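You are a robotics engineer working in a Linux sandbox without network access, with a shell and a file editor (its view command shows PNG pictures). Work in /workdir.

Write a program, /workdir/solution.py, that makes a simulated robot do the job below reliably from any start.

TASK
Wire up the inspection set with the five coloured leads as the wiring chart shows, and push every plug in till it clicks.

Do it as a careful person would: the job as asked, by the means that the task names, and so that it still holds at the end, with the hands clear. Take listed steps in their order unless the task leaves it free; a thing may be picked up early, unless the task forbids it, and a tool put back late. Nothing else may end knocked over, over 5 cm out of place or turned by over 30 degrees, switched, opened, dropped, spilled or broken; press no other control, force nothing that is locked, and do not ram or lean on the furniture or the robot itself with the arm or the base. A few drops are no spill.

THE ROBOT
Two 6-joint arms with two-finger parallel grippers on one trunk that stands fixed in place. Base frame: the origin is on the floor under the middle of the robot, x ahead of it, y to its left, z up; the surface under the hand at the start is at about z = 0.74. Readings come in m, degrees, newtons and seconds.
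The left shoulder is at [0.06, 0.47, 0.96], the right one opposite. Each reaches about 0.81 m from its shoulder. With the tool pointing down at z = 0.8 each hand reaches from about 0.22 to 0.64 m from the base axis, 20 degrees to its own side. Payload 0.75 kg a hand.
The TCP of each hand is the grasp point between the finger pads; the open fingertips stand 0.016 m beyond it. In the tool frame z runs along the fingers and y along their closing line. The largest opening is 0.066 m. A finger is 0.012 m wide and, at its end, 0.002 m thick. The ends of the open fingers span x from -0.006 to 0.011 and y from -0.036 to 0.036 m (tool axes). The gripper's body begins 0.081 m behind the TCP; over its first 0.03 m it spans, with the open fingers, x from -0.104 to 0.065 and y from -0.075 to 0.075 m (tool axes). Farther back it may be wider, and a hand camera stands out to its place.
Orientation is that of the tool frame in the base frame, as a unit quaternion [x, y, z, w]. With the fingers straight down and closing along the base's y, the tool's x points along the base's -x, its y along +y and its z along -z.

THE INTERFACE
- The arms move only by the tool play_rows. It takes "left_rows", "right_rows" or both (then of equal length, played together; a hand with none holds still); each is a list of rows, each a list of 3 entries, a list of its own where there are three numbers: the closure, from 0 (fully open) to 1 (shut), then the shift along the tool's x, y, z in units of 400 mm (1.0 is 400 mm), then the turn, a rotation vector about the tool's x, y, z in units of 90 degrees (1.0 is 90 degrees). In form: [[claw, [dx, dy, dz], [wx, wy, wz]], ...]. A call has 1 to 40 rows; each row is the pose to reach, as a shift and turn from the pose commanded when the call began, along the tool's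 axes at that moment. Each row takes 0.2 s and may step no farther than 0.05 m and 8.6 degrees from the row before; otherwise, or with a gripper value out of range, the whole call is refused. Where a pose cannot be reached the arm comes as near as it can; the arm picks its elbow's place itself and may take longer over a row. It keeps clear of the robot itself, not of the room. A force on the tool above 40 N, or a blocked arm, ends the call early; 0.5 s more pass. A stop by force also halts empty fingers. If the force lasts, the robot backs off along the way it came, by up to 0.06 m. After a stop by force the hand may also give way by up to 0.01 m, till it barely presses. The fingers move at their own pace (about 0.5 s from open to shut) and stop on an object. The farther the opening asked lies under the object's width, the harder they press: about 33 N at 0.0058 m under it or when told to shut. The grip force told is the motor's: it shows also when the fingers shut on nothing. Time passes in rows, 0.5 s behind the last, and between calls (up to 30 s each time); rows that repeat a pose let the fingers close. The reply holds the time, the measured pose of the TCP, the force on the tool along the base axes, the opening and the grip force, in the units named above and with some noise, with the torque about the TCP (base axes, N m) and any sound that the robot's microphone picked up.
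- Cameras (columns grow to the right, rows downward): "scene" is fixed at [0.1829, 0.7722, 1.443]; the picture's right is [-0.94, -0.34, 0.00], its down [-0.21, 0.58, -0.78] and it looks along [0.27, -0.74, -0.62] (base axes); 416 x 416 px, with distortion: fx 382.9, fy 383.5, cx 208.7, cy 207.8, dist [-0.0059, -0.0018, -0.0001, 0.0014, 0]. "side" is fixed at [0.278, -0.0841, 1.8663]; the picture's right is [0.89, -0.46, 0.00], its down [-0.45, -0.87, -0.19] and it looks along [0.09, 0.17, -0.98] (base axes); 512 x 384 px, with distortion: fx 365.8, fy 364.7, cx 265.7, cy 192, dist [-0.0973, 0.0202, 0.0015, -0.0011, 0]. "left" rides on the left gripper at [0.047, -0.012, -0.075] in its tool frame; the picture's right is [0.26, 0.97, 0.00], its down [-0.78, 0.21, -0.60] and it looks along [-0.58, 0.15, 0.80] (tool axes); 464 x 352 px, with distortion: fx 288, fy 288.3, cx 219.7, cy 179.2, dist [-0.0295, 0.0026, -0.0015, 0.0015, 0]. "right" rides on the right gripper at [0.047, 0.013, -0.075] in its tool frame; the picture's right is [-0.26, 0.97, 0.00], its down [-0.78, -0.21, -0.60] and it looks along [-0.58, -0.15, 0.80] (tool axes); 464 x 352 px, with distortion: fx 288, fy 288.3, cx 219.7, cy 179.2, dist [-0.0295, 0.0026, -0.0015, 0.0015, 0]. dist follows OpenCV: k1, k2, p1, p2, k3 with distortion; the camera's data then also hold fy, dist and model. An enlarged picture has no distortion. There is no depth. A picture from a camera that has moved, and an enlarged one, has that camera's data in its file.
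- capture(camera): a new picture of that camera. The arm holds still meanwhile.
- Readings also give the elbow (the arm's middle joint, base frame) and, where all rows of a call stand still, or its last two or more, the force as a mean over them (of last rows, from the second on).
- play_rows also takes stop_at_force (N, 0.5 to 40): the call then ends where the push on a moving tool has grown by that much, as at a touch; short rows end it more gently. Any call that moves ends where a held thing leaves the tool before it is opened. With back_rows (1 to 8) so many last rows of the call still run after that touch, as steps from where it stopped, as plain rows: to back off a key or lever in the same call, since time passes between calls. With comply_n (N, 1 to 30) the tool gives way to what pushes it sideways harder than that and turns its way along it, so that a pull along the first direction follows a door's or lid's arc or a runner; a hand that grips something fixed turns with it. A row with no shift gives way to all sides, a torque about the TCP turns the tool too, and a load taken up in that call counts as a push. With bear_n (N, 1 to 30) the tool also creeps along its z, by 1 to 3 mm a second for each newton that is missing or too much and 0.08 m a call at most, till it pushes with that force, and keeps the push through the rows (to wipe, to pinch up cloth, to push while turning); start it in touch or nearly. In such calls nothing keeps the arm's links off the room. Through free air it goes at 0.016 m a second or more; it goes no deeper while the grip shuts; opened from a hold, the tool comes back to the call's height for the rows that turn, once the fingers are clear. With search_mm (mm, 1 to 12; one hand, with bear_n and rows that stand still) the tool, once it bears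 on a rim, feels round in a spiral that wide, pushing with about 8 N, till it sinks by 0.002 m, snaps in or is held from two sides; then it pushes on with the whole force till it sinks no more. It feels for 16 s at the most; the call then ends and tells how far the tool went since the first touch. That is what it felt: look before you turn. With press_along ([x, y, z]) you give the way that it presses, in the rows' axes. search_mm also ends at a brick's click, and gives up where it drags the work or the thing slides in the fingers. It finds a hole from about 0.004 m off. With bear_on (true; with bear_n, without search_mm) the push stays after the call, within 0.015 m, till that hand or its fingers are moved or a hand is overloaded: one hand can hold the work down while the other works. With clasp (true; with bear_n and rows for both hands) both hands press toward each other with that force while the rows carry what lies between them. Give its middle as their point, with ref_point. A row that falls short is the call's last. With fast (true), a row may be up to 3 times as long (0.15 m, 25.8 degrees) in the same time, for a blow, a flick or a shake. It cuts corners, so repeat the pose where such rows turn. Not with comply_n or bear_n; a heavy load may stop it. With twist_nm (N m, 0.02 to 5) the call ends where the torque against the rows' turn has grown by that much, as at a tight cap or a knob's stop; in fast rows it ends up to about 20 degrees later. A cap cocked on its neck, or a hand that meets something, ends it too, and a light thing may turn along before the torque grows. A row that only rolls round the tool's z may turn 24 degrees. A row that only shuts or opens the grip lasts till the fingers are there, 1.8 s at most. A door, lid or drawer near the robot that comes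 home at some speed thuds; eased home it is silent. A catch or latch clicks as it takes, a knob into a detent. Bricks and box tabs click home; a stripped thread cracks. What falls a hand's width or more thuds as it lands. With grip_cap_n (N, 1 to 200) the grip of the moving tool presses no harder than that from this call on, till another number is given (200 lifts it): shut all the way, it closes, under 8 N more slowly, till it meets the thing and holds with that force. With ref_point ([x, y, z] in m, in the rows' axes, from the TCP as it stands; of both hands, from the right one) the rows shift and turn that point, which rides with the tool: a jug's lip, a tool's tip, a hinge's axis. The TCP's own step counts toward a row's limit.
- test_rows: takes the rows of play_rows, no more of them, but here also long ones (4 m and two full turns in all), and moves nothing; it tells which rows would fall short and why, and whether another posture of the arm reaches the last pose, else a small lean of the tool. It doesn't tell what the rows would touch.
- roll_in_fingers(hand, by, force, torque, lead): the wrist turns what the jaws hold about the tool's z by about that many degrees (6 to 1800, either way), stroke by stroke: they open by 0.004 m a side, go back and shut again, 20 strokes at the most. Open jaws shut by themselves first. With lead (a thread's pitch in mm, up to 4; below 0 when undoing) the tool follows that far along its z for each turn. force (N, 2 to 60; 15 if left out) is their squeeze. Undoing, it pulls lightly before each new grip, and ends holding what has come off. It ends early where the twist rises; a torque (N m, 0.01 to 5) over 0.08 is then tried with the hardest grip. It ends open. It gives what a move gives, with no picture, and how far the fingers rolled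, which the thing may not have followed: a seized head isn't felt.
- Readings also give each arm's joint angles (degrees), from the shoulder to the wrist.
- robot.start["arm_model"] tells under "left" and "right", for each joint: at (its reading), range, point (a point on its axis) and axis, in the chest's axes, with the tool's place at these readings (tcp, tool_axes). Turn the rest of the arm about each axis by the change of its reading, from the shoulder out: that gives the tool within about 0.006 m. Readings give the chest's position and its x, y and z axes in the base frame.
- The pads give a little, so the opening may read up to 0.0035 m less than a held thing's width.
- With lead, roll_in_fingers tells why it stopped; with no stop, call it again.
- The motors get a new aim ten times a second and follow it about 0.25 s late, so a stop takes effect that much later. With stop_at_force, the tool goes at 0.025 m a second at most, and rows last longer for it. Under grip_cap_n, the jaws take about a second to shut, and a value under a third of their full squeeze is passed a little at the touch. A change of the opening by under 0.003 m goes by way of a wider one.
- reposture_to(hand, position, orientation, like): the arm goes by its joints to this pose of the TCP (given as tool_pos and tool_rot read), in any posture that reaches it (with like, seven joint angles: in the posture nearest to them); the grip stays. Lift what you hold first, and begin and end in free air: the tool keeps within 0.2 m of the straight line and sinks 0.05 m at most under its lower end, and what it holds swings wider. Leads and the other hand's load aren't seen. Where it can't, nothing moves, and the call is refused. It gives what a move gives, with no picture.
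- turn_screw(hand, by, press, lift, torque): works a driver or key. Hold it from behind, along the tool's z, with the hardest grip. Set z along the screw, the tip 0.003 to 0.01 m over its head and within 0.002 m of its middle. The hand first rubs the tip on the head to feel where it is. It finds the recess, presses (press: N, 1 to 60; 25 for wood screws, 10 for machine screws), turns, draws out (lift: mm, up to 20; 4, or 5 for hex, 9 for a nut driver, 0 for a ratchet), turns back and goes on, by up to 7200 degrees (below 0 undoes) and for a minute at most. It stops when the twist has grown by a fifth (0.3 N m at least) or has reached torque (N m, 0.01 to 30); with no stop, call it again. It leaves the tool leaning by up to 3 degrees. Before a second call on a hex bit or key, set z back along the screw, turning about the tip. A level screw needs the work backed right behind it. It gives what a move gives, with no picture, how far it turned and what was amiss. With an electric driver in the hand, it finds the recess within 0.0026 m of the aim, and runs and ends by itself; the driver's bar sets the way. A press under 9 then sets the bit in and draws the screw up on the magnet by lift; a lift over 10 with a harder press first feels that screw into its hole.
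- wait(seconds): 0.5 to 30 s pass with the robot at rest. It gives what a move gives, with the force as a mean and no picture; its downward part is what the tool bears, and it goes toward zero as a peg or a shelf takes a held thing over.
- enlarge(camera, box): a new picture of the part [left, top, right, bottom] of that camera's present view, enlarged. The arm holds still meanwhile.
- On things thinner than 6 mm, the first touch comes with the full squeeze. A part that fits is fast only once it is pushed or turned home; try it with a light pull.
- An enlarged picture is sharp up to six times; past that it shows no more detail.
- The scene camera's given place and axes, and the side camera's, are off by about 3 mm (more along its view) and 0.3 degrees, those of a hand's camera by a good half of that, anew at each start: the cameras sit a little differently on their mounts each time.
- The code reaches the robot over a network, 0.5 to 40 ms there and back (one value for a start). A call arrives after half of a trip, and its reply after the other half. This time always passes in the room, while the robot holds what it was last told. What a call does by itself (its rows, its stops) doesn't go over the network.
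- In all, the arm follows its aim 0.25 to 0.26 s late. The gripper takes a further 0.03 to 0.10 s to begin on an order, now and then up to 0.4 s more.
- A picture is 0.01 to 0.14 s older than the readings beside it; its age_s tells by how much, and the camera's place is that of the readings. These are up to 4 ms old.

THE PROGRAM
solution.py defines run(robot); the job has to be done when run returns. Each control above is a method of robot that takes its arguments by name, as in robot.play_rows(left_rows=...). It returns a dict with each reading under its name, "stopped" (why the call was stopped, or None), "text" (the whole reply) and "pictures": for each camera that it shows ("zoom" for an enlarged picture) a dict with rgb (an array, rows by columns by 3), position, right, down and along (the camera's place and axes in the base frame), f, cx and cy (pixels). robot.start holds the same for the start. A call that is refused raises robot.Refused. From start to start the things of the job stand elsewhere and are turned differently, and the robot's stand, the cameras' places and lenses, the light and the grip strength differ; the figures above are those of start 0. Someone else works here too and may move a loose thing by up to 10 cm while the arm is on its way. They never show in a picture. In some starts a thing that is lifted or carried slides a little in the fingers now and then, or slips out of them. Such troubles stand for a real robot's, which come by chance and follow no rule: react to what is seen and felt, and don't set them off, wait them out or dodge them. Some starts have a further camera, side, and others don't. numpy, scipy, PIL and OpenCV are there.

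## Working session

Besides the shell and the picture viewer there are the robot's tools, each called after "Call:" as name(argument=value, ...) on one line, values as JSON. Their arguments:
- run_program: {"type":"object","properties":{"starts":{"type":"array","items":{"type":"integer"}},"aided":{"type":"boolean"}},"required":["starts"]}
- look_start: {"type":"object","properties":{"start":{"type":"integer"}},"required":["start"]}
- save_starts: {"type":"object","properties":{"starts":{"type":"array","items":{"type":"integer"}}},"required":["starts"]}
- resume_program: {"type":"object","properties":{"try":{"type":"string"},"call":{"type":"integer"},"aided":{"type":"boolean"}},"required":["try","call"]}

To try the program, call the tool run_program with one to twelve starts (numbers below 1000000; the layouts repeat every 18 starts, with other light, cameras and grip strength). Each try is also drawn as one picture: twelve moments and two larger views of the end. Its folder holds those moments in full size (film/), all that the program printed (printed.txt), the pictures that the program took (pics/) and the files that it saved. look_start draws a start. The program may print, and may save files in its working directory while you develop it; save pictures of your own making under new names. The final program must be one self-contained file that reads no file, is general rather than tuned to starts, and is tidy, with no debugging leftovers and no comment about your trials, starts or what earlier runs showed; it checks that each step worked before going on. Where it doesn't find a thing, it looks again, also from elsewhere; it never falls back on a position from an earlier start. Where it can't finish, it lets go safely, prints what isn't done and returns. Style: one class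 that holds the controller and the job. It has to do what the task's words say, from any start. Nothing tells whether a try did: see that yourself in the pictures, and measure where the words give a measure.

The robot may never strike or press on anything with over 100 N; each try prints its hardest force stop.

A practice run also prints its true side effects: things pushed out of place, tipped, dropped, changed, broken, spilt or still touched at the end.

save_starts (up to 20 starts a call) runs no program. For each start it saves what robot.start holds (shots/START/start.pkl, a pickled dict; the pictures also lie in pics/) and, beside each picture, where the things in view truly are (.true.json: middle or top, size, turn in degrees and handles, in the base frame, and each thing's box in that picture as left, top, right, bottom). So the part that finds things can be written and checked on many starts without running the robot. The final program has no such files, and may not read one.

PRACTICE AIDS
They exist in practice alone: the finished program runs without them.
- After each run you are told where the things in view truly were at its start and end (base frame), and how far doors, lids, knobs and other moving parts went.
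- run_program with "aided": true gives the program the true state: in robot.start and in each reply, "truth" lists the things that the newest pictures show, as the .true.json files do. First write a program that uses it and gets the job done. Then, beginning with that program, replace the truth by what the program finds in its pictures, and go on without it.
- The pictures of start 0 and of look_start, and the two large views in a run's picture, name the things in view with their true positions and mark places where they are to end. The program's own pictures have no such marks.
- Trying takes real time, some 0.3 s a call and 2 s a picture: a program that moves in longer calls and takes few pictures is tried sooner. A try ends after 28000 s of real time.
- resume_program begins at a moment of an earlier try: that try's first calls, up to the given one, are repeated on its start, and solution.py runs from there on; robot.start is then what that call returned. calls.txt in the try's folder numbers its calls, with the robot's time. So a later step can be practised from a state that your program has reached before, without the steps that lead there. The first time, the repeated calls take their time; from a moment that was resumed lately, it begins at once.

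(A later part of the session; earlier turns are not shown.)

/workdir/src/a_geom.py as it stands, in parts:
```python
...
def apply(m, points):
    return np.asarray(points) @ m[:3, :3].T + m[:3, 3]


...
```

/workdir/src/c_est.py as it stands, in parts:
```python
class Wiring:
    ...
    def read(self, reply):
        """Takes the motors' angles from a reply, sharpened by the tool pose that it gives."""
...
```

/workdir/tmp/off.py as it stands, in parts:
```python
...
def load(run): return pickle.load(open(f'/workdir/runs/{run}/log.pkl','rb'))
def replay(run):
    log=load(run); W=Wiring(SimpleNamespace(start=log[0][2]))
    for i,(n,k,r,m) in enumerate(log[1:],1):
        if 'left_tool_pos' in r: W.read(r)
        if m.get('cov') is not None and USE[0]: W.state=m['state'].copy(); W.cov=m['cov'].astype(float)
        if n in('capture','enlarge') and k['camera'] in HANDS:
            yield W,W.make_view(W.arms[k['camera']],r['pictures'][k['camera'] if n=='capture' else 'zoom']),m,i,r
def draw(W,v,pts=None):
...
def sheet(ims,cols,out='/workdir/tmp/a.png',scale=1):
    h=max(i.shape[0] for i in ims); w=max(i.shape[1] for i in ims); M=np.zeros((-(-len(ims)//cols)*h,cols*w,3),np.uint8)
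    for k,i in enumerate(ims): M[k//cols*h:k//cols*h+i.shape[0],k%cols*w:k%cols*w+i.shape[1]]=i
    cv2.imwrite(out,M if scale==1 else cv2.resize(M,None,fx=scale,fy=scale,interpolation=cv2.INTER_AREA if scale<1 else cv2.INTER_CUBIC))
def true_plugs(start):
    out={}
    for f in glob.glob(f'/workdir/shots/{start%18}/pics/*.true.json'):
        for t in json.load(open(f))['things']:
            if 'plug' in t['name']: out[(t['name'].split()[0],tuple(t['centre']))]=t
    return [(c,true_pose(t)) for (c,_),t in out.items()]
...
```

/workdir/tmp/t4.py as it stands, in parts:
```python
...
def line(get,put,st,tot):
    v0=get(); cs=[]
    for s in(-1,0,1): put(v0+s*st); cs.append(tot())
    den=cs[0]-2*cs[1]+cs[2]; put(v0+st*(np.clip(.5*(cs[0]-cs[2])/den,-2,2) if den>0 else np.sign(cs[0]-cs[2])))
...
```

```bash
cd /workdir; python3 - <<'EOF'
exec(open('/workdir/tmp/off.py').read())
log=load('010_start0')
known=set(log[0][2])
for i,(n,k,r,m) in enumerate(log):
    extra=[l for l in r['text'].split('\n') if l.split(':')[0] not in known] if n=='play_rows' else []
    ek=set(r)-known
    if extra or (ek and n=='play_rows'): print(i,m['tag'],ek,[e[:200] for e in extra])
EOF
grep -v -E "^[0-9]+ [lr] " runs/010_start0/dev.txt | sed 's/ play .*//; s/ grip .* F / F /' | sed 's/  */ /g' | cut -c1-150 | awk '/push/{p=1} /release/{p=0} p||/STOP|failed|search|array/' | grep -v "^\[\]" | sed -n '15,140p' | sed 's/rot \[[^]]*\]//'
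```

```text
2  {"left joints allow a turn about the tool's z of"} ["left joints allow a turn about the tool's z of: [190.0, -150.0]"]
5  {"right joints allow a turn about the tool's z of"} ["right joints allow a turn about the tool's z of: [150.0, -190.0]"]
7  {"left joints allow a turn about the tool's z of"} ["left joints allow a turn about the tool's z of: [280.0, -60.0]"]
9  {"left joints allow a turn about the tool's z of"} ["left joints allow a turn about the tool's z of: [260.0, -80.0]"]
11  {"left joints allow a turn about the tool's z of"} ["left joints allow a turn about the tool's z of: [210.0, -130.0]"]
13  {"left joints allow a turn about the tool's z of"} ["left joints allow a turn about the tool's z of: [210.0, -130.0]"]
15  {"left joints allow a turn about the tool's z of"} ["left joints allow a turn about the tool's z of: [210.0, -130.0]"]
16  {"left joints allow a turn about the tool's z of"} ["left joints allow a turn about the tool's z of: [190.0, -150.0]"]
18  {"right joints allow a turn about the tool's z of"} ["right joints allow a turn about the tool's z of: [60.0, -280.0]"]
20  {"right joints allow a turn about the tool's z of"} ["right joints allow a turn about the tool's z of: [80.0, -260.0]"]
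22  {"right joints allow a turn about the tool's z of"} ["right joints allow a turn about the tool's z of: [130.0, -210.0]"]
24  {"right joints allow a turn about the tool's z of"} ["right joints allow a turn about the tool's z of: [130.0, -210.0]"]
26  {"right joints allow a turn about the tool's z of"} ["right joints allow a turn about the tool's z of: [130.0, -210.0]"]
27  {"right joints allow a turn about the tool's z of"} ["right joints allow a turn about the tool's z of: [150.0, -190.0]"]
29 search red {"left joints allow a turn about the tool's z of"} ["left joints allow a turn about the tool's z of: [190.0, -150.0]"]
34 pick red {"left joints allow a turn about the tool's z of"} ["left joints allow a turn about the tool's z of: [250.0, -90.0]"]
35 pick red {"left joints allow a turn about the tool's z of"} ["left joints allow a turn about the tool's z of: [260.0, -90.0]"]
37 pick red {"left joints allow a turn about the tool's z of"} ["left joints allow a turn about the tool's z of: [260.0, -90.0]"]
39 pick red {"left joints allow a turn about the tool's z of"} ["left joints allow a turn about the tool's z of: [260.0, -90.0]"]
40 pick red {'left_mean force', "left joints allow a turn about the tool's z of", 'right_mean force'} ['left_mean force: [-3.79, 1.73, 1.76]', 'right_mean force: [0.7, 0.47, -0.04]', "left joints allow a turn about the tool's z of: [260.0, -90.0]"]
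41 carry {"left joints allow a turn about the tool's z of"} ["left joints allow a turn about the tool's z of: [250.0, -90.0]"]
44 carry {"left joints allow a turn about the tool's z of"} ["left joints allow a turn about the tool's z of: [180.0, -160.0]"]
47 align {"left joints allow a turn about the tool's z of"} ["left joints allow a turn about the tool's z of: [180.0, -160.0]"]
50 align {"left joints allow a turn about the tool's z of"} ["left joints allow a turn about the tool's z of: [180.0, -160.0]"]
53 align {"left joints allow a turn about the tool's z of"} ["left joints allow a turn about the tool's z of: [180.0, -160.0]"]
56 align {"left joints allow a turn about the tool's z of"} ["left joints allow a turn about the tool's z of: [180.0, -160.0]"]
59 align {"left joints allow a turn about the tool's z of"} ["left joints allow a turn about the tool's z of: [180.0, -160.0]"]
60 push {"left joints allow a turn about the tool's z of"} ["left joints allow a turn about the tool's z of: [180.0, -160.0]"]
61 push {"left joints allow a turn about the tool's z of"} ["left joints allow a turn about the tool's z of: [180.0, -160.0]"]
62 push {"left joints allow a turn about the tool's z of"} ["left joints allow a turn about the tool's z of: [180.0, -160.0]"]
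63 push {"left joints allow a turn about the tool's z of"} ["left joints allow a turn about the tool's z of: [180.0, -160.0]"]
64 push {"left joints allow a turn about the tool's z of"} ["left joints allow a turn about the tool's z of: [180.0, -160.0]"]
65 push {"left joints allow a turn about the tool's z of", 'heard'} ["left joints allow a turn about the tool's z of: [180.0, -160.0]", 'heard: snap']
66 push {"left joints allow a turn about the tool's z of"} ["left joints allow a turn about the tool's z of: [180.0, -160.0]"]
67 push {"left joints allow a turn about the tool's z of"} ["left joints allow a turn about the tool's z of: [180.0, -160.0]"]
68 push {"left joints allow a turn about the tool's z of"} ["left joints allow a turn about the tool's z of: [180.0, -160.0]"]
69 push {"left joints allow a turn about the tool's z of"} ["left joints allow a turn about the tool's z of: [180.0, -160.0]"]
70 push {"left joints allow a turn about the tool's z of"} ["left joints allow a turn about the tool's z of: [180.0, -160.0]"]
73 release {"left joints allow a turn about the tool's z of"} ["left joints allow a turn about the tool's z of: [180.0, -160.0]"]
74 release {'left_mean force', "left joints allow a turn about the tool's z of", 'right_mean force'} ['left_mean force: [-1.54, 0.72, 0.55]', 'right_mean force: [0.48, 0.27, 0.07]', "left joints allow a turn about the tool's z of: [180.0, -160.0]"]
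75 release {"left joints allow a turn about the tool's z of"} ["left joints allow a turn about the tool's z of: [180.0, -160.0]"]
77 release {"left joints allow a turn about the tool's z of"} ["left joints allow a turn about the tool's z of: [180.0, -160.0]"]
78 search red {"left joints allow a turn about the tool's z of"} ["left joints allow a turn about the tool's z of: [200.0, -140.0]"]
81 pick red {"left joints allow a turn about the tool's z of"} ["left joints allow a turn about the tool's z of: [190.0, -160.0]"]
82 pick red {"left joints allow a turn about the tool's z of"} ["left joints allow a turn about the tool's z of: [190.0, -160.0]"]
84 pick red {"left joints allow a turn about the tool's z of"} ["left joints allow a turn about the tool's z of: [190.0, -160.0]"]
86 pick red {"left joints allow a turn about the tool's z of"} ["left joints allow a turn about the tool's z of: [190.0, -160.0]"]
87 pick red {'left_mean force', "left joints allow a turn about the tool's z of", 'right_mean force'} ['left_mean force: [-1.38, 0.33, 1.19]', 'right_mean force: [0.21, -0.03, -0.21]', "left joints allow a turn about the tool's z of: [190.0, -160.0]"]
88 carry {"left joints allow a turn about the tool's z of"} ["left joints allow a turn about the tool's z of: [190.0, -160.0]"]
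91 carry {"left joints allow a turn about the tool's z of"} ["left joints allow a turn about the tool's z of: [210.0, -140.0]"]
94 align {"left joints allow a turn about the tool's z of"} ["left joints allow a turn about the tool's z of: [200.0, -140.0]"]
97 align {"left joints allow a turn about the tool's z of"} ["left joints allow a turn about the tool's z of: [200.0, -140.0]"]
100 align {"left joints allow a turn about the tool's z of"} ["left joints allow a turn about the tool's z of: [200.0, -140.0]"]
103 align {"left joints allow a turn about the tool's z of"} ["left joints allow a turn about the tool's z of: [200.0, -140.0]"]
106 align {"left joints allow a turn about the tool's z of"} ["left joints allow a turn about the tool's z of: [200.0, -140.0]"]
107 push {"left joints allow a turn about the tool's z of"} ["left joints allow a turn about the tool's z of: [200.0, -140.0]"]
108 push {"left joints allow a turn about the tool's z of"} ["left joints allow a turn about the tool's z of: [200.0, -140.0]"]
109 push {"left joints allow a turn about the tool's z of"} ["left joints allow a turn about the tool's z of: [200.0, -140.0]"]
110 push {"left joints allow a turn about the tool's z of"} ["left joints allow a turn about the tool's z of: [200.0, -140.0]"]
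111 push {"left joints allow a turn about the tool's z of"} ["left joints allow a turn about the tool's z of: [200.0, -140.0]"]
112 push {"left joints allow a turn about the tool's z of", 'heard'} ["left joints allow a turn about the tool's z of: [200.0, -140.0]", 'heard: snap']
113 push {"left joints allow a turn about the tool's z of"} ["left joints allow a turn about the tool's z of: [200.0, -140.0]"]
114 push {"left joints allow a turn about the tool's z of"} ["left joints allow a turn about the tool's z of: [200.0, -140.0]"]
115 push {"left joints allow a turn about the tool's z of"} ["left joints allow a turn about the tool's z of: [200.0, -140.0]"]
116 push {"left joints allow a turn about the tool's z of"} ["left joints allow a turn about the tool's z of: [200.0, -140.0]"]
117 push {"left joints allow a turn about the tool's z of"} ["left joints allow a turn about the tool's z of: [200.0, -140.0]"]
118 push {"left joints allow a turn about the tool's z of"} ["left joints allow a turn about the tool's z of: [200.0, -140.0]"]
121 release {"left joints allow a turn about the tool's z of"} ["left joints allow a turn about the tool's z of: [200.0, -140.0]"]
122 release {'left_mean force', "left joints allow a turn about the tool's z of", 'right_mean force'} ['left_mean force: [2.0, -1.11, -0.02]', 'right_mean force: [0.3, 0.03, -0.12]', "left joints allow a turn about the tool's z of: [200.0, -140.0]"]
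123 release {"left joints allow a turn about the tool's z of"} ["left joints allow a turn about the tool's z of: [200.0, -140.0]"]
125 release {"left joints allow a turn about the tool's z of"} ["left joints allow a turn about the tool's z of: [200.0, -140.0]"]
126 search white {"left joints allow a turn about the tool's z of"} ["left joints allow a turn about the tool's z of: [210.0, -130.0]"]
130 search white {"left joints allow a turn about the tool's z of"} ["left joints allow a turn about the tool's z of: [210.0, -130.0]"]
134 pick white {"left joints allow a turn about the tool's z of"} ["left joints allow a turn about the tool's z of: [260.0, -80.0]"]
135 pick white {"left joints allow a turn about the tool's z of"} ["left joints allow a turn about the tool's z of: [270.0, -80.0]"]
137 pick white {"left joints allow a turn about the tool's z of"} ["left joints allow a turn about the tool's z of: [270.0, -80.0]"]
139 pick white {"left joints allow a turn about the tool's z of"} ["left joints allow a turn about the tool's z of: [270.0, -80.0]"]
140 pick white {"left joints allow a turn about the tool's z of"} ["left joints allow a turn about the tool's z of: [270.0, -80.0]"]
141 pick white {'left_mean force', "left joints allow a turn about the tool's z of", 'right_mean force'} ['left_mean force: [-0.22, 0.81, 2.72]', 'right_mean force: [0.28, 0.1, 0.13]', "left joints allow a turn about the tool's z of: [270.0, -80.0]"]
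142 carry {"left joints allow a turn about the tool's z of"} ["left joints allow a turn about the tool's z of: [260.0, -80.0]"]
145 carry {"left joints allow a turn about the tool's z of"} ["left joints allow a turn about the tool's z of: [240.0, -100.0]"]
148 align {"left joints allow a turn about the tool's z of"} ["left joints allow a turn about the tool's z of: [240.0, -110.0]"]
151 align {"left joints allow a turn about the tool's z of"} ["left joints allow a turn about the tool's z of: [240.0, -110.0]"]
154 align {"left joints allow a turn about the tool's z of"} ["left joints allow a turn about the tool's z of: [230.0, -110.0]"]
157 align {"left joints allow a turn about the tool's z of"} ["left joints allow a turn about the tool's z of: [230.0, -110.0]"]
160 align {"left joints allow a turn about the tool's z of"} ["left joints allow a turn about the tool's z of: [230.0, -110.0]"]
161 push {"left joints allow a turn about the tool's z of"} ["left joints allow a turn about the tool's z of: [230.0, -110.0]"]
162 push {"left joints allow a turn about the tool's z of"} ["left joints allow a turn about the tool's z of: [230.0, -110.0]"]
163 push {"left joints allow a turn about the tool's z of"} ["left joints allow a turn about the tool's z of: [230.0, -110.0]"]
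164 push {"left joints allow a turn about the tool's z of"} ["left joints allow a turn about the tool's z of: [230.0, -120.0]"]
165 push {"left joints allow a turn about the tool's z of"} ["left joints allow a turn about the tool's z of: [230.0, -120.0]"]
166 push {"left joints allow a turn about the tool's z of"} ["left joints allow a turn about the tool's z of: [230.0, -120.0]"]
167 push {"left joints allow a turn about the tool's z of", 'heard'} ["left joints allow a turn about the tool's z of: [230.0, -120.0]", 'heard: snap']
168 push {"left joints allow a turn about the tool's z of"} ["left joints allow a turn about the tool's z of: [230.0, -120.0]"]
169 push {"left joints allow a turn about the tool's z of"} ["left joints allow a turn about the tool's z of: [230.0, -120.0]"]
170 push {"left joints allow a turn about the tool's z of"} ["left joints allow a turn about the tool's z of: [230.0, -120.0]"]
171 push {"left joints allow a turn about the tool's z of"} ["left joints allow a turn about the tool's z of: [230.0, -120.0]"]
172 push {"left joints allow a turn about the tool's z of"} ["left joints allow a turn about the tool's z of: [230.0, -120.0]"]
175 release {"left joints allow a turn about the tool's z of"} ["left joints allow a turn about the tool's z of: [230.0, -120.0]"]
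176 release {'left_mean force', "left joints allow a turn about the tool's z of", 'right_mean force'} ['left_mean force: [1.75, -2.03, -0.39]', 'right_mean force: [0.31, -0.01, -0.09]', "left joints allow a turn about the tool's z of: [230.0, -120.0]"]
177 release {"left joints allow a turn about the tool's z of"} ["left joints allow a turn about the tool's z of: [230.0, -120.0]"]
179 release {"left joints allow a turn about the tool's z of"} ["left joints allow a turn about the tool's z of: [220.0, -120.0]"]
180 search white {"left joints allow a turn about the tool's z of"} ["left joints allow a turn about the tool's z of: [220.0, -120.0]"]
184 pick white {"left joints allow a turn about the tool's z of"} ["left joints allow a turn about the tool's z of: [210.0, -130.0]"]
185 pick white {"left joints allow a turn about the tool's z of"} ["left joints allow a turn about the tool's z of: [210.0, -130.0]"]
187 pick white {"left joints allow a turn about the tool's z of"} ["left joints allow a turn about the tool's z of: [210.0, -130.0]"]
189 pick white {"left joints allow a turn about the tool's z of"} ["left joints allow a turn about the tool's z of: [210.0, -130.0]"]
190 pick white {'left_mean force', "left joints allow a turn about the tool's z of", 'right_mean force'} ['left_mean force: [-3.7, 3.63, 1.83]', 'right_mean force: [-0.11, 0.15, -0.14]', "left joints allow a turn about the tool's z of: [210.0, -130.0]"]
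191 carry {"left joints allow a turn about the tool's z of"} ["left joints allow a turn about the tool's z of: [210.0, -130.0]"]
194 carry {"left joints allow a turn about the tool's z of"} ["left joints allow a turn about the tool's z of: [240.0, -100.0]"]
< truncated lines 111-251 >
... turn about the tool's z of: [90.0, -250.0]", 'stops so far: 2, the hardest at 53 N']
435 push {'stops so far', "right joints allow a turn about the tool's z of"} ["right joints allow a turn about the tool's z of: [90.0, -250.0]", 'stops so far: 2, the hardest at 53 N']
436 push {'stops so far', "right joints allow a turn about the tool's z of"} ["right joints allow a turn about the tool's z of: [90.0, -250.0]", 'stops so far: 2, the hardest at 53 N']
437 push {'stops so far', "right joints allow a turn about the tool's z of"} ["right joints allow a turn about the tool's z of: [90.0, -250.0]", 'stops so far: 2, the hardest at 53 N']
438 push {'stops so far', "right joints allow a turn about the tool's z of"} ["right joints allow a turn about the tool's z of: [90.0, -250.0]", 'stops so far: 2, the hardest at 53 N']
441 release {'stops so far', "right joints allow a turn about the tool's z of"} ["right joints allow a turn about the tool's z of: [90.0, -250.0]", 'stops so far: 2, the hardest at 53 N']
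442 release {'left_mean force', 'stops so far', "right joints allow a turn about the tool's z of", 'right_mean force'} ['left_mean force: [0.07, 0.25, 0.12]', 'right_mean force: [-1.21, -1.84, 0.39]', "right joints allow a turn about the tool's z of: [90.0, -250.0]", 'stops so far: 2, the hardest at 53 N']
443 release {'stops so far', "right joints allow a turn about the tool's z of"} ["right joints allow a turn about the tool's z of: [90.0, -250.0]", 'stops so far: 2, the hardest at 53 N']
445 release {'stops so far', "right joints allow a turn about the tool's z of"} ["right joints allow a turn about the tool's z of: [100.0, -250.0]", 'stops so far: 2, the hardest at 53 N']
446 search blue {'stops so far', "right joints allow a turn about the tool's z of"} ["right joints allow a turn about the tool's z of: [130.0, -210.0]", 'stops so far: 2, the hardest at 53 N']
449 pick blue {'stops so far', "right joints allow a turn about the tool's z of"} ["right joints allow a turn about the tool's z of: [30.0, -310.0]", 'stops so far: 2, the hardest at 53 N']
450 pick blue {'stops so far', "right joints allow a turn about the tool's z of"} ["right joints allow a turn about the tool's z of: [30.0, -310.0]", 'stops so far: 2, the hardest at 53 N']
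452 pick blue {'stops so far', "right joints allow a turn about the tool's z of"} ["right joints allow a turn about the tool's z of: [30.0, -310.0]", 'stops so far: 2, the hardest at 53 N']
454 pick blue {'stops so far', "right joints allow a turn about the tool's z of"} ["right joints allow a turn about the tool's z of: [30.0, -310.0]", 'stops so far: 2, the hardest at 53 N']
455 pick blue {'stops so far', "right joints allow a turn about the tool's z of"} ["right joints allow a turn about the tool's z of: [30.0, -310.0]", 'stops so far: 2, the hardest at 53 N']
456 pick blue {'left_mean force', 'stops so far', "right joints allow a turn about the tool's z of", 'right_mean force'} ['left_mean force: [0.11, 0.06, 0.23]', 'right_mean force: [0.05, 0.12, 1.19]', "right joints allow a turn about the tool's z of: [30.0, -310.0]", 'stops so far: 2, the hardest at 53 N']
457 carry {'stops so far', "right joints allow a turn about the tool's z of"} ["right joints allow a turn about the tool's z of: [30.0, -310.0]", 'stops so far: 2, the hardest at 53 N']
460 carry {'stops so far', "right joints allow a turn about the tool's z of"} ["right joints allow a turn about the tool's z of: [140.0, -200.0]", 'stops so far: 2, the hardest at 53 N']
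463 align {'stops so far', "right joints allow a turn about the tool's z of"} ["right joints allow a turn about the tool's z of: [140.0, -200.0]", 'stops so far: 2, the hardest at 53 N']
466 align {'stops so far', "right joints allow a turn about the tool's z of"} ["right joints allow a turn about the tool's z of: [150.0, -200.0]", 'stops so far: 2, the hardest at 53 N']
469 align {'stops so far', "right joints allow a turn about the tool's z of"} ["right joints allow a turn about the tool's z of: [150.0, -200.0]", 'stops so far: 2, the hardest at 53 N']
472 align {'stops so far', "right joints allow a turn about the tool's z of"} ["right joints allow a turn about the tool's z of: [150.0, -200.0]", 'stops so far: 2, the hardest at 53 N']
475 align {'stops so far', "right joints allow a turn about the tool's z of"} ["right joints allow a turn about the tool's z of: [150.0, -200.0]", 'stops so far: 2, the hardest at 53 N']
476 align {'stops so far', "right joints allow a turn about the tool's z of"} ["right joints allow a turn about the tool's z of: [150.0, -200.0]", 'stops so far: 2, the hardest at 53 N']
477 align {'stops so far', "right joints allow a turn about the tool's z of"} ["right joints allow a turn about the tool's z of: [150.0, -200.0]", 'stops so far: 2, the hardest at 53 N']
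478 align {'stops so far', "right joints allow a turn about the tool's z of"} ["right joints allow a turn about the tool's z of: [150.0, -200.0]", 'stops so far: 2, the hardest at 53 N']
479 align {'stops so far', "right joints allow a turn about the tool's z of"} ["right joints allow a turn about the tool's z of: [150.0, -200.0]", 'stops so far: 2, the hardest at 53 N']
480 push {'stops so far', "right joints allow a turn about the tool's z of"} ["right joints allow a turn about the tool's z of: [150.0, -200.0]", 'stops so far: 2, the hardest at 53 N']
481 push {'stops so far', "right joints allow a turn about the tool's z of"} ["right joints allow a turn about the tool's z of: [150.0, -200.0]", 'stops so far: 2, the hardest at 53 N']
482 push {'stops so far', "right joints allow a turn about the tool's z of"} ["right joints allow a turn about the tool's z of: [150.0, -200.0]", 'stops so far: 2, the hardest at 53 N']
483 push {'stops so far', "right joints allow a turn about the tool's z of"} ["right joints allow a turn about the tool's z of: [150.0, -200.0]", 'stops so far: 2, the hardest at 53 N']
484 push {'stops so far', "right joints allow a turn about the tool's z of", 'heard'} ["right joints allow a turn about the tool's z of: [150.0, -200.0]", 'heard: snap', 'stops so far: 2, the hardest at 53 N']
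485 push {'stops so far', "right joints allow a turn about the tool's z of"} ["right joints allow a turn about the tool's z of: [150.0, -200.0]", 'stops so far: 2, the hardest at 53 N']
486 push {'stops so far', "right joints allow a turn about the tool's z of"} ["right joints allow a turn about the tool's z of: [150.0, -200.0]", 'stops so far: 2, the hardest at 53 N']
487 push {'stops so far', "right joints allow a turn about the tool's z of"} ["right joints allow a turn about the tool's z of: [150.0, -200.0]", 'stops so far: 2, the hardest at 53 N']
488 push {'stops so far', "right joints allow a turn about the tool's z of"} ["right joints allow a turn about the tool's z of: [150.0, -200.0]", 'stops so far: 2, the hardest at 53 N']
489 push {'stops so far', "right joints allow a turn about the tool's z of"} ["right joints allow a turn about the tool's z of: [150.0, -200.0]", 'stops so far: 2, the hardest at 53 N']
492 release {'stops so far', "right joints allow a turn about the tool's z of"} ["right joints allow a turn about the tool's z of: [150.0, -200.0]", 'stops so far: 2, the hardest at 53 N']
493 release {'left_mean force', 'stops so far', "right joints allow a turn about the tool's z of", 'right_mean force'} ['left_mean force: [0.19, 0.07, -0.01]', 'right_mean force: [1.29, 0.48, 0.59]', "right joints allow a turn about the tool's z of: [150.0, -200.0]", 'stops so far: 2, the hardest at 53 N']
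494 release {'stops so far', "right joints allow a turn about the tool's z of"} ["right joints allow a turn about the tool's z of: [150.0, -200.0]", 'stops so far: 2, the hardest at 53 N']
496 release {'stops so far', "right joints allow a turn about the tool's z of"} ["right joints allow a turn about the tool's z of: [150.0, -200.0]", 'stops so far: 2, the hardest at 53 N']
497 release {'stops so far', "right joints allow a turn about the tool's z of"} ["right joints allow a turn about the tool's z of: [150.0, -190.0]", 'stops so far: 2, the hardest at 53 N']
0.75
 seen tip [10.93 0.09 -0.21]  F [-25.1, 0.3, -8.3] w 0.0127
# 78 search red
[(array([490.19, 302.71, 745.43]), np.float64(-13.071122047280024))]
# 107 push
 F0 tip [ 0.87 -0. -0.76]  F [-5.5, 1.7, 1.2] w 0.0126
 F0 tip [ 3.64 -0.47 -0.24]  F [-8.5, 3.7, 2.6] w 0.0126
 F0 tip [ 5.56 -0.39 -0.33]  F [-11.2, 3.8, 5.3] w 0.0126
 F0 tip [ 7.06 -0.25 -0.65]  F [-13.8, 4.6, 7.8] w 0.0126
 F0 tip [ 8.37 -0.22 -0.35]  F [-13.0, 3.4, 6.2] w 0.0126
 F4 tip [11.03 -0.24 -0.35]  F [-11.7, 2.0, 4.9] w 0.0126
 F4 tip [10.96 -0.27 -0.19]  F [-3.7, -0.9, -0.6] w 0.0126
 F8 tip [10.86 -0.16 0. ]  F [-9.3, 0.2, -7.8] w 0.0126
 F12 tip [11.05 -0.08 -0.1 ]  F [-16.0, 0.8, -6.1] w 0.0126
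 F16 tip [10.99 -0.1 -0.01]  F [-21.2, 2.2, -10.4] w 0.0126
 F20 tip [11.29 0.1 0.04]  F [-27.1, 2.4, -6.2] w 0.0126
 F24 tip [11.29 0.06 0.04]  F [-31.3, 1.0, -9.1] w 0.0126
0.725
 seen tip [10.87 -0.07 -0.46]  F [-31.3, 1.0, -9.1] w 0.0126
# 126 search white
[(array([455.78, 169.69, 746.4 ]), np.float64(19.80699697468629)), (array([477.55, 109.51, 745.99]), np.float64(19.85823383618714))]
# 161 push
 F0 tip [ 1.67 0.21 -0.26]  F [-4.0, 2.4, 1.3] w 0.0115
 F0 tip [ 4.42 0.16 -0.07]  F [-6.2, 2.9, 2.3] w 0.0115
 F0 tip [ 6.76 -0.06 -0.15]  F [-6.7, 3.3, 2.4] w 0.0115
 F0 tip [ 8.36 -0.07 -0.05]  F [-7.5, 4.0, 2.6] w 0.0115
 F0 tip [ 9.73 0.28 -0.2 ]  F [-10.9, 3.7, 5.9] w 0.0115
 F4 tip [13.15 0.2 -0.12]  F [-12.1, 4.3, 2.6] w 0.0115
 F4 tip [13.78 0.35 -0.26]  F [-12.4, 3.2, 2.8] w 0.0115
 F8 tip [14.97 0.2 -0.17]  F [-16.5, 2.0, 4.2] w 0.0115
 F12 tip [14.94 0.29 -0.08]  F [-9.4, -1.6, -2.4] w 0.0115
 F16 tip [14.82 0.32 0.08]  F [-14.8, -1.0, -6.7] w 0.0115
 F20 tip [15.24 0.4 -0.11]  F [-22.4, 0.6, 4.4] w 0.0115
 F24 tip [15.35 0.45 0.26]  F [-30.1, 4.0, -3.9] w 0.0115
0.675
 seen tip [14.3 0.08 -0.33]  F [-30.1, 4.0, -3.9] w 0.0115
# 180 search white
[(array([479.66, 114.75, 746.61]), np.float64(-21.065811947013902))]
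# 211 push
 F0 tip [ 1.25 -0.31 -0.45]  F [-4.0, 3.7, 1.1] w 0.0117
 F0 tip [ 3.75 0.04 -0.37]  F [-5.8, 4.4, 0.3] w 0.0117
 F0 tip [ 6.36 0.04 -0.25]  F [-6.6, 3.6, 2.9] w 0.0117
 F0 tip [ 9.01 -0.15 -0.44]  F [-10.9, 7.5, 4.1] w 0.0117
 F0 tip [10.12 0.19 -0.28]  F [-12.4, 8.5, 5.4] w 0.0117
 F4 tip [13.86 0.19 -0.4 ]  F [-12.6, 6.4, 3.1] w 0.0117
 F4 tip [14.36 0.25 -0.21]  F [-2.8, -2.3, -1.5] w 0.0117
 F8 tip [14.61 0.32 -0.01]  F [-5.3, -2.9, -5.5] w 0.0117
 F12 tip [14.71 0.47 0.07]  F [-9.6, -3.2, -6.8] w 0.0117
 F16 tip [15.05 0.46 -0.23]  F [-26.5, 7.8, 4.4] w 0.0117
 F20 tip [14.98 0.77 -0.08]  F [-17.6, -3.5, -3.4] w 0.0117
 F24 tip [15.03 0.77 0.13]  F [-22.7, -0.9, -6.7] w 0.0117
0.8
 seen tip [14.58 0.09 -0.35]  F [-22.7, -0.9, -6.7] w 0.0117
# 230 search yellow
[(array([475.2 , 65.61, 745. ]), np.float64(10.532864393370097)), (array([487.82, 2.23, 744.74]), np.float64(10.298174033041798))]
# 267 push
 F0 tip [ 1.73 0.21 -0.88]  F [-3.2, 5.0, 0.8] w 0.0116
 F0 tip [ 2.32 -0.18 -1.37]  F [-9.4, 7.7, 3.1] w 0.0116
 F4 tip [ 7.72 0.16 -0.6 ]  F [-8.4, 4.1, -0.2] w 0.0116
 F4 tip [10.61 0.16 -0.71]  F [-13.6, 8.7, 3.5] w 0.0116
 F4 tip [12.12 0.03 -0.74]  F [-11.6, 5.3, 3.0] w 0.0116
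 F4 tip [13.72 0.14 -0.82]  F [-12.6, 6.6, 4.0] w 0.0116
 F4 tip [14.05 0.18 -0.69]  F [-0.5, -4.2, -0.6] w 0.0116
 F8 tip [14.63 -0.01 -0.65]  F [-12.5, 4.5, 1.6] w 0.0116
 F12 tip [14.83 0.1 -0.68]  F [-18.8, 5.4, -0.4] w 0.0116
 F16 tip [14.95 0.27 -0.56]  F [-12.4, -6.2, -4.8] w 0.0116
 F20 tip [14.88 0.39 -0.62]  F [-16.5, -4.3, -6.3] w 0.0116
 F24 tip [15.15 0.42 -0.39]  F [-24.1, 0.0, -6.0] w 0.0116
0.75
 seen tip [14.73 0.88 -0.36]  F [-24.1, 0.0, -6.0] w 0.0116
# 286 search yellow
[(array([488.56, 2.75, 744.82]), np.float64(-2.3300289775135035))]
# 322 push
 F0 tip [ 2.33 -0.4 -0.92]  F [-2.8, -3.5, 1.5] w 0.0118
 F0 tip [ 5.16 0.06 -0.35]  F [-6.5, -5.2, 1.4] w 0.0118
 F0 tip [ 8.69 -0.08 -0.45]  F [-7.2, -4.6, 3.5] w 0.0118
 F0 tip [10.25 0.02 -0.49]  F [-10.5, -6.0, 5.3] w 0.0118
 F0 tip [12.59 0.28 -0.65]  F [-9.3, -6.9, 6.9] w 0.0118
 F0 tip [12.81 0.34 -0.69]  F [-11.2, -7.0, 6.9] w 0.0118
 F4 tip [13.96 0.05 -0.42]  F [-12.0, -6.2, 2.6] w 0.0118
 F8 tip [15.55 0.1 -0.51]  F [-15.5, -6.5, 2.6] w 0.0118
 F8 tip [15.5 0.06 -0.49]  F [-5.9, 1.6, -3.5] w 0.0118
 F12 tip [15.38 0.01 -0.39]  F [-5.9, 4.9, -7.4] w 0.0118
 F16 tip [15.53 0.04 -0.44]  F [-12.0, 3.4, -4.4] w 0.0118
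 F20 tip [15.47 -0.05 -0.3 ]  F [-17.6, -0.8, -12.0] w 0.0118
0.65
 seen tip [15.19 0.15 -0.5 ]  F [-17.6, -0.8, -12.0] w 0.0118
# 341 search green
[(array([ 433.71, -110.93, 746.25]), np.float64(-6.388099959582721)), (array([ 426.62, -175.11, 745.38]), np.float64(-6.238629147085632))]
# 345 search green
[(array([ 433.48, -110.62, 746.23]), np.float64(-6.4927402140698165)), (array([ 426.52, -174.5 , 745.36]), np.float64(-6.334964346841442))]
# 379 push
 F0 tip [-9.03 11.22 2.24]  F [-4.1, 27.9, -5.6] w 0.015
 F4 tip [-8.4 12.19 1.33]  F [-7.1, 24.0, -1.3] w 0.015
 F8 tip [-7.52 12.38 1.69]  F [-5.6, 26.9, -1.3] w 0.015
0.775
 seen tip [-7.64 12.46 1.73]  F [-5.6, 26.9, -1.3] w 0.015
STOP 388 stopped in row 5 (right hand): the force on the tool passed its limit at 40 N (the readings are from after the stop); the commanded pose is n
# 389 search blue
STOP 389 stopped in row 5 (right hand): the force on the tool passed its limit at 53 N (the readings are from after the stop); the commanded pose is n
[(array([ 334.52, -228.32, 745.41]), np.float64(10.5850652653184)), (array([ 346.73, -291.33, 744.81]), np.float64(11.17681171130455))]
# 429 push
 F0 tip [-0.04 2.91 0. ]  F [0.9, 3.4, 0.8] w 0.0158
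 F0 tip [ 1.44 0.24 -0.22]  F [-4.7, -4.4, 1.8] w 0.0158
 F4 tip [ 4.56 0.07 -0.19]  F [-9.0, -6.0, 2.0] w 0.0158
 F4 tip [ 5.98 0.31 -0.14]  F [-15.0, -11.7, 4.5] w 0.0158
 F8 tip [ 9.95 0.24 -0.36]  F [-11.1, -3.3, 1.6] w 0.0158
 F8 tip [ 9.96 0.17 -0.28]  F [-8.3, -3.8, -1.4] w 0.0158
 F12 tip [10.2 0.08 -0.35]  F [-12.0, -1.6, 0.9] w 0.0158
 F16 tip [10.52 0.12 -0.37]  F [-14.2, -2.1, -1.2] w 0.0158
 F20 tip [10.47 0.05 -0.34]  F [-17.3, -0.1, -5.4] w 0.0158
 F24 tip [10.51 0.08 -0.3 ]  F [-16.9, 7.0, -3.4] w 0.0158
0.675
 seen tip [10.42 -0.01 -0.22]  F [-16.9, 7.0, -3.4] w 0.0158
# 446 search blue
[(array([ 329.18, -259. , 745.03]), np.float64(-77.42002304538423))]
# 480 push
 F0 tip [ 1.59 0.35 -0.36]  F [-5.6, -1.0, 2.2] w 0.0157
 F0 tip [ 2.98 0.29 -0.59]  F [-9.5, -1.8, 4.9] w 0.0157
 F4 tip [ 5.42 0.14 -0.62]  F [-14.1, -2.6, 2.9] w 0.0157
 F4 tip [ 8.12 0.44 -0.6 ]  F [-9.9, -0.1, 1.1] w 0.0157
 F4 tip [ 8.41 0.5 -0.64]  F [-12.0, -1.5, 0.7] w 0.0157
 F8 tip [ 8.68 0.46 -0.55]  F [-12.9, -1.0, -0.7] w 0.0157
 F12 tip [10.04 0.18 -0.45]  F [-17.0, -0.4, 3.2] w 0.0157
 F16 tip [ 9.98 0.16 -0.34]  F [-20.9, -0.8, -3.5] w 0.0157
 F20 tip [10.07 0.15 -0.33]  F [-23.2, -0.8, -7.0] w 0.0157
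```

```bash
cd /workdir; cat > tmp/pics.py <<'EOF'
exec(open('/workdir/tmp/off.py').read())
run=sys.argv[1]; log=load(run); want=sys.argv[4:]; ims=[]
idx=[]
for w in want:
    if '-' in w: a,b=map(int,w.rstrip('z').split('-')); idx+=[i for i in range(a,min(b+1,len(log))) if log[i][0]=='capture' or (w.endswith('z') and log[i][0]=='enlarge')]
    else: idx.append(int(w))
for i in idx:
    n,k,r,m=log[i]; im=list(r['pictures'].values())[0]['rgb'][::-1,::-1,::-1].copy(); cv2.putText(im,f"{i} {m['tag'][:14]}",(4,16),0,.55,(0,0,255),2); ims.append(im)
sheet(ims,int(sys.argv[2]),scale=float(sys.argv[3]))
EOF
python3 tmp/pics.py 010_start0 4 0.85 337-392; grep -E "^3(5|6|7|8)[0-9] r" runs/010_start0/dev.txt | cut -c1-45 | sed 's/  */ /g' | paste - - -
```

```text
350 r pick gre err [-3.3 -1.9 -5.6] dq [ 0.11	352 r pick gre err [0.2 0. 0.2] dq [ 0.02 0	354 r pick gre err [ 0.1 0.5 -0.1] dq [ 0.08
356 r carry err [ 2.3 -2.1 -3.5] dq [-0.21 0	359 r carry err [-7.5 25.5 3.8] dq [ 2.56 -0	362 r align err [-4. 15. 3.7] dq [ 1.39 -0
365 r align err [-5.2 13.7 1.1] dq [ 1.39 -0	368 r align err [-6. 12.7 -0.2] dq [ 1.37 -0	371 r align err [-6.9 12.9 -2. ] dq [ 1.47 0
374 r align err [-5.6 13.3 5.4] dq [ 1.51 -0	375 r align err [-7.3 12.1 -0.7] dq [ 1.48 0	376 r align err [-6.6 11.6 -2.2] dq [ 1.45 0
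377 r align err [-6.7 12. 1.6] dq [ 1.47 -0	378 r align err [-7.9 11.3 -2.8] dq [ 1.4 0	379 r push err [-3.2 10.7 2.2] dq [ 1.14 -0.
380 r push err [-3.5 11.4 1.1] dq [ 1.22 0.	381 r push err [-3.3 11.5 1.4] dq [ 1.26 -0.	386 r release err [ -2.2 -0.4 -12. ] dq [-0.
388 r release err [ 4.8 6.7 -53.6] dq [-0.	389 r search b err [ 46. -16.6 -120.6] dq 	
```

View /workdir/tmp/a.png

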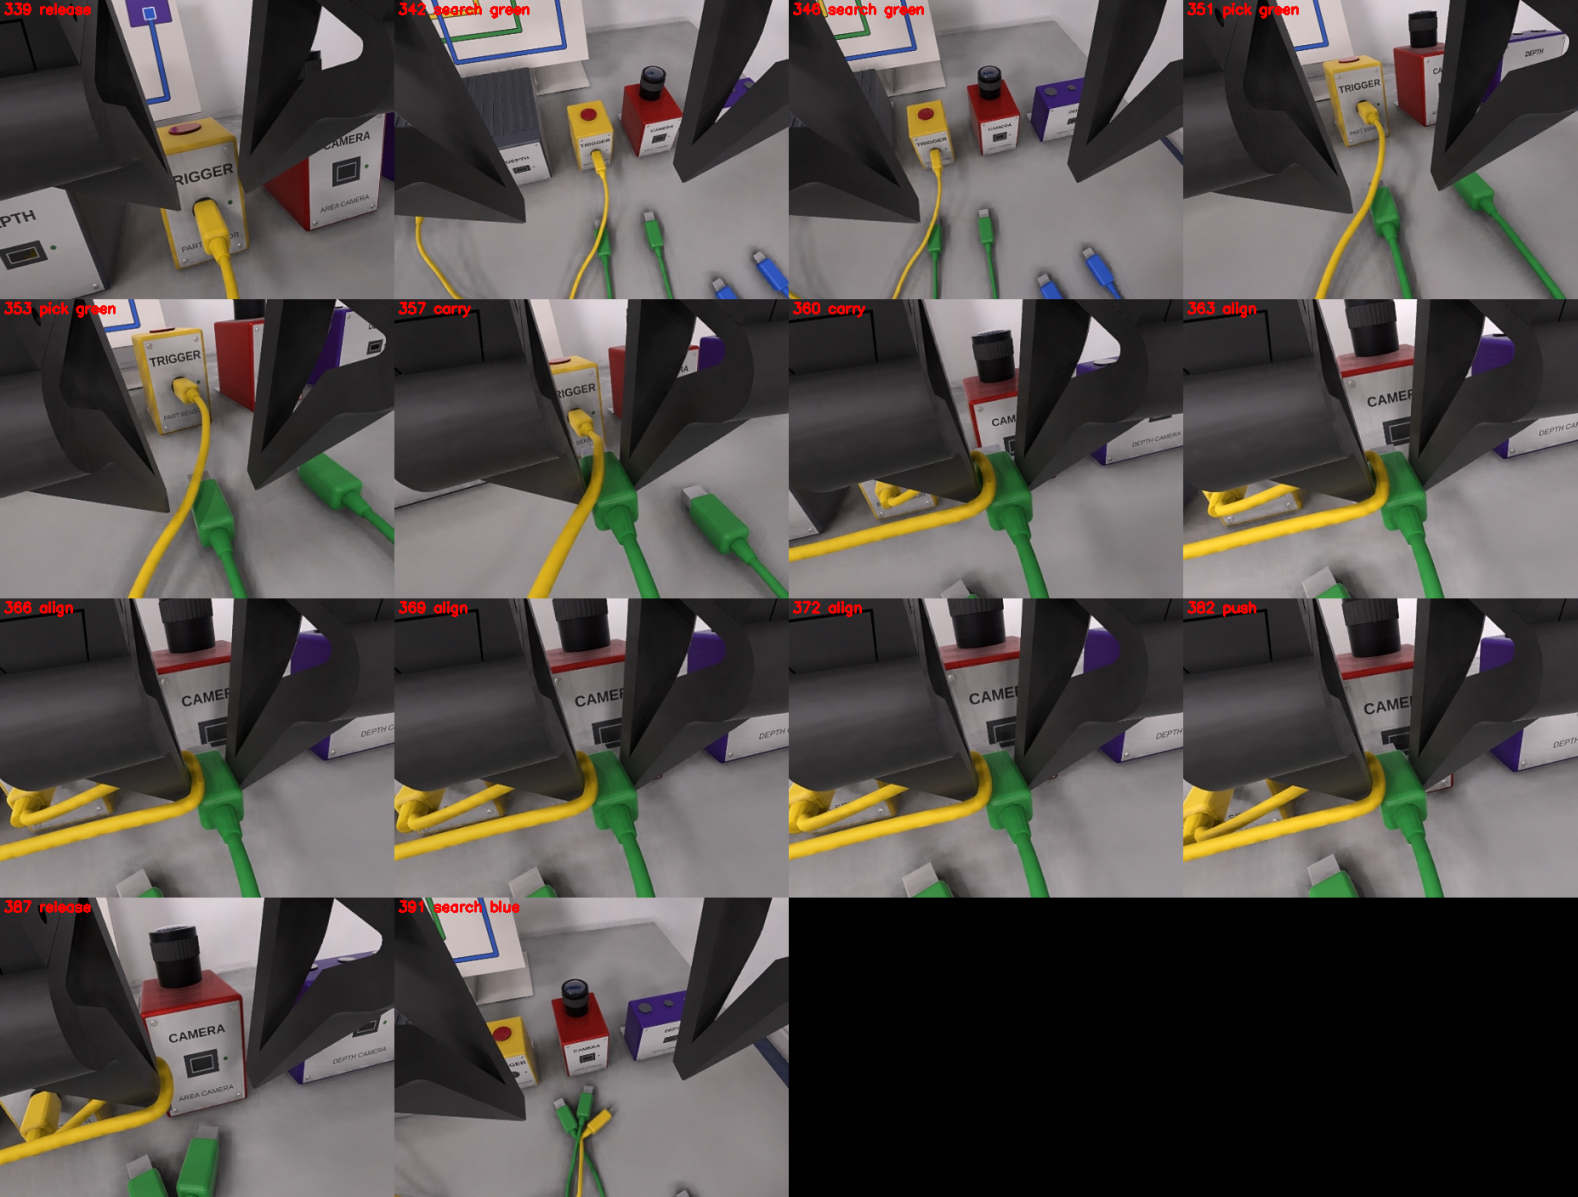

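```bash
cd /workdir; cat > tmp/lay.py <<'EOF'
exec(open('/workdir/tmp/off.py').read())
C=dict(red=(0,0,220),white=(150,150,150),yellow=(0,200,230),green=(0,150,0),blue=(220,60,0)); ims=[]
offs=[360,255,195,90,30,-30,-90,-190,-286,-407]; cols='red red white white yellow green blue yellow green blue'.split()
for s in range(18):
    im=np.full((215,520,3),255,np.uint8); y0={2:.148,14:.151,6:-.047,11:-.045,17:-.053}.get(s,.053)
    px=lambda p:(int(270-p[1]*480),int(12+(0.56-p[0])*480))
    for o,c in zip(offs,cols): cv2.circle(im,px([.546,y0+o/1000]),5,C[c],-1)
    for f in glob.glob(f'/workdir/shots/{s}/pics/*.true.json'):
        for t in json.load(open(f))['things']:
            if 'lead' in t['name']:
                cv2.polylines(im,[np.array([px(p) for p in t['corners']])],True,C[t['name'].split()[0]],1)
    for c,P in true_plugs(s):
        cv2.line(im,px(apply(P,[-.016,0,0])),px(apply(P,[.016,0,0])),C[c],6); cv2.line(im,px(P[:3,3]),px(apply(P,[.03,0,0])),(0,0,0),1)
    cv2.putText(im,str(s),(3,205),0,.7,(0,0,0),2); cv2.rectangle(im,(0,0),(519,214),(0,0,0)); ims.append(im)
sheet(ims,3)
EOF
python3 tmp/lay.py
```

```text
(no output)
```

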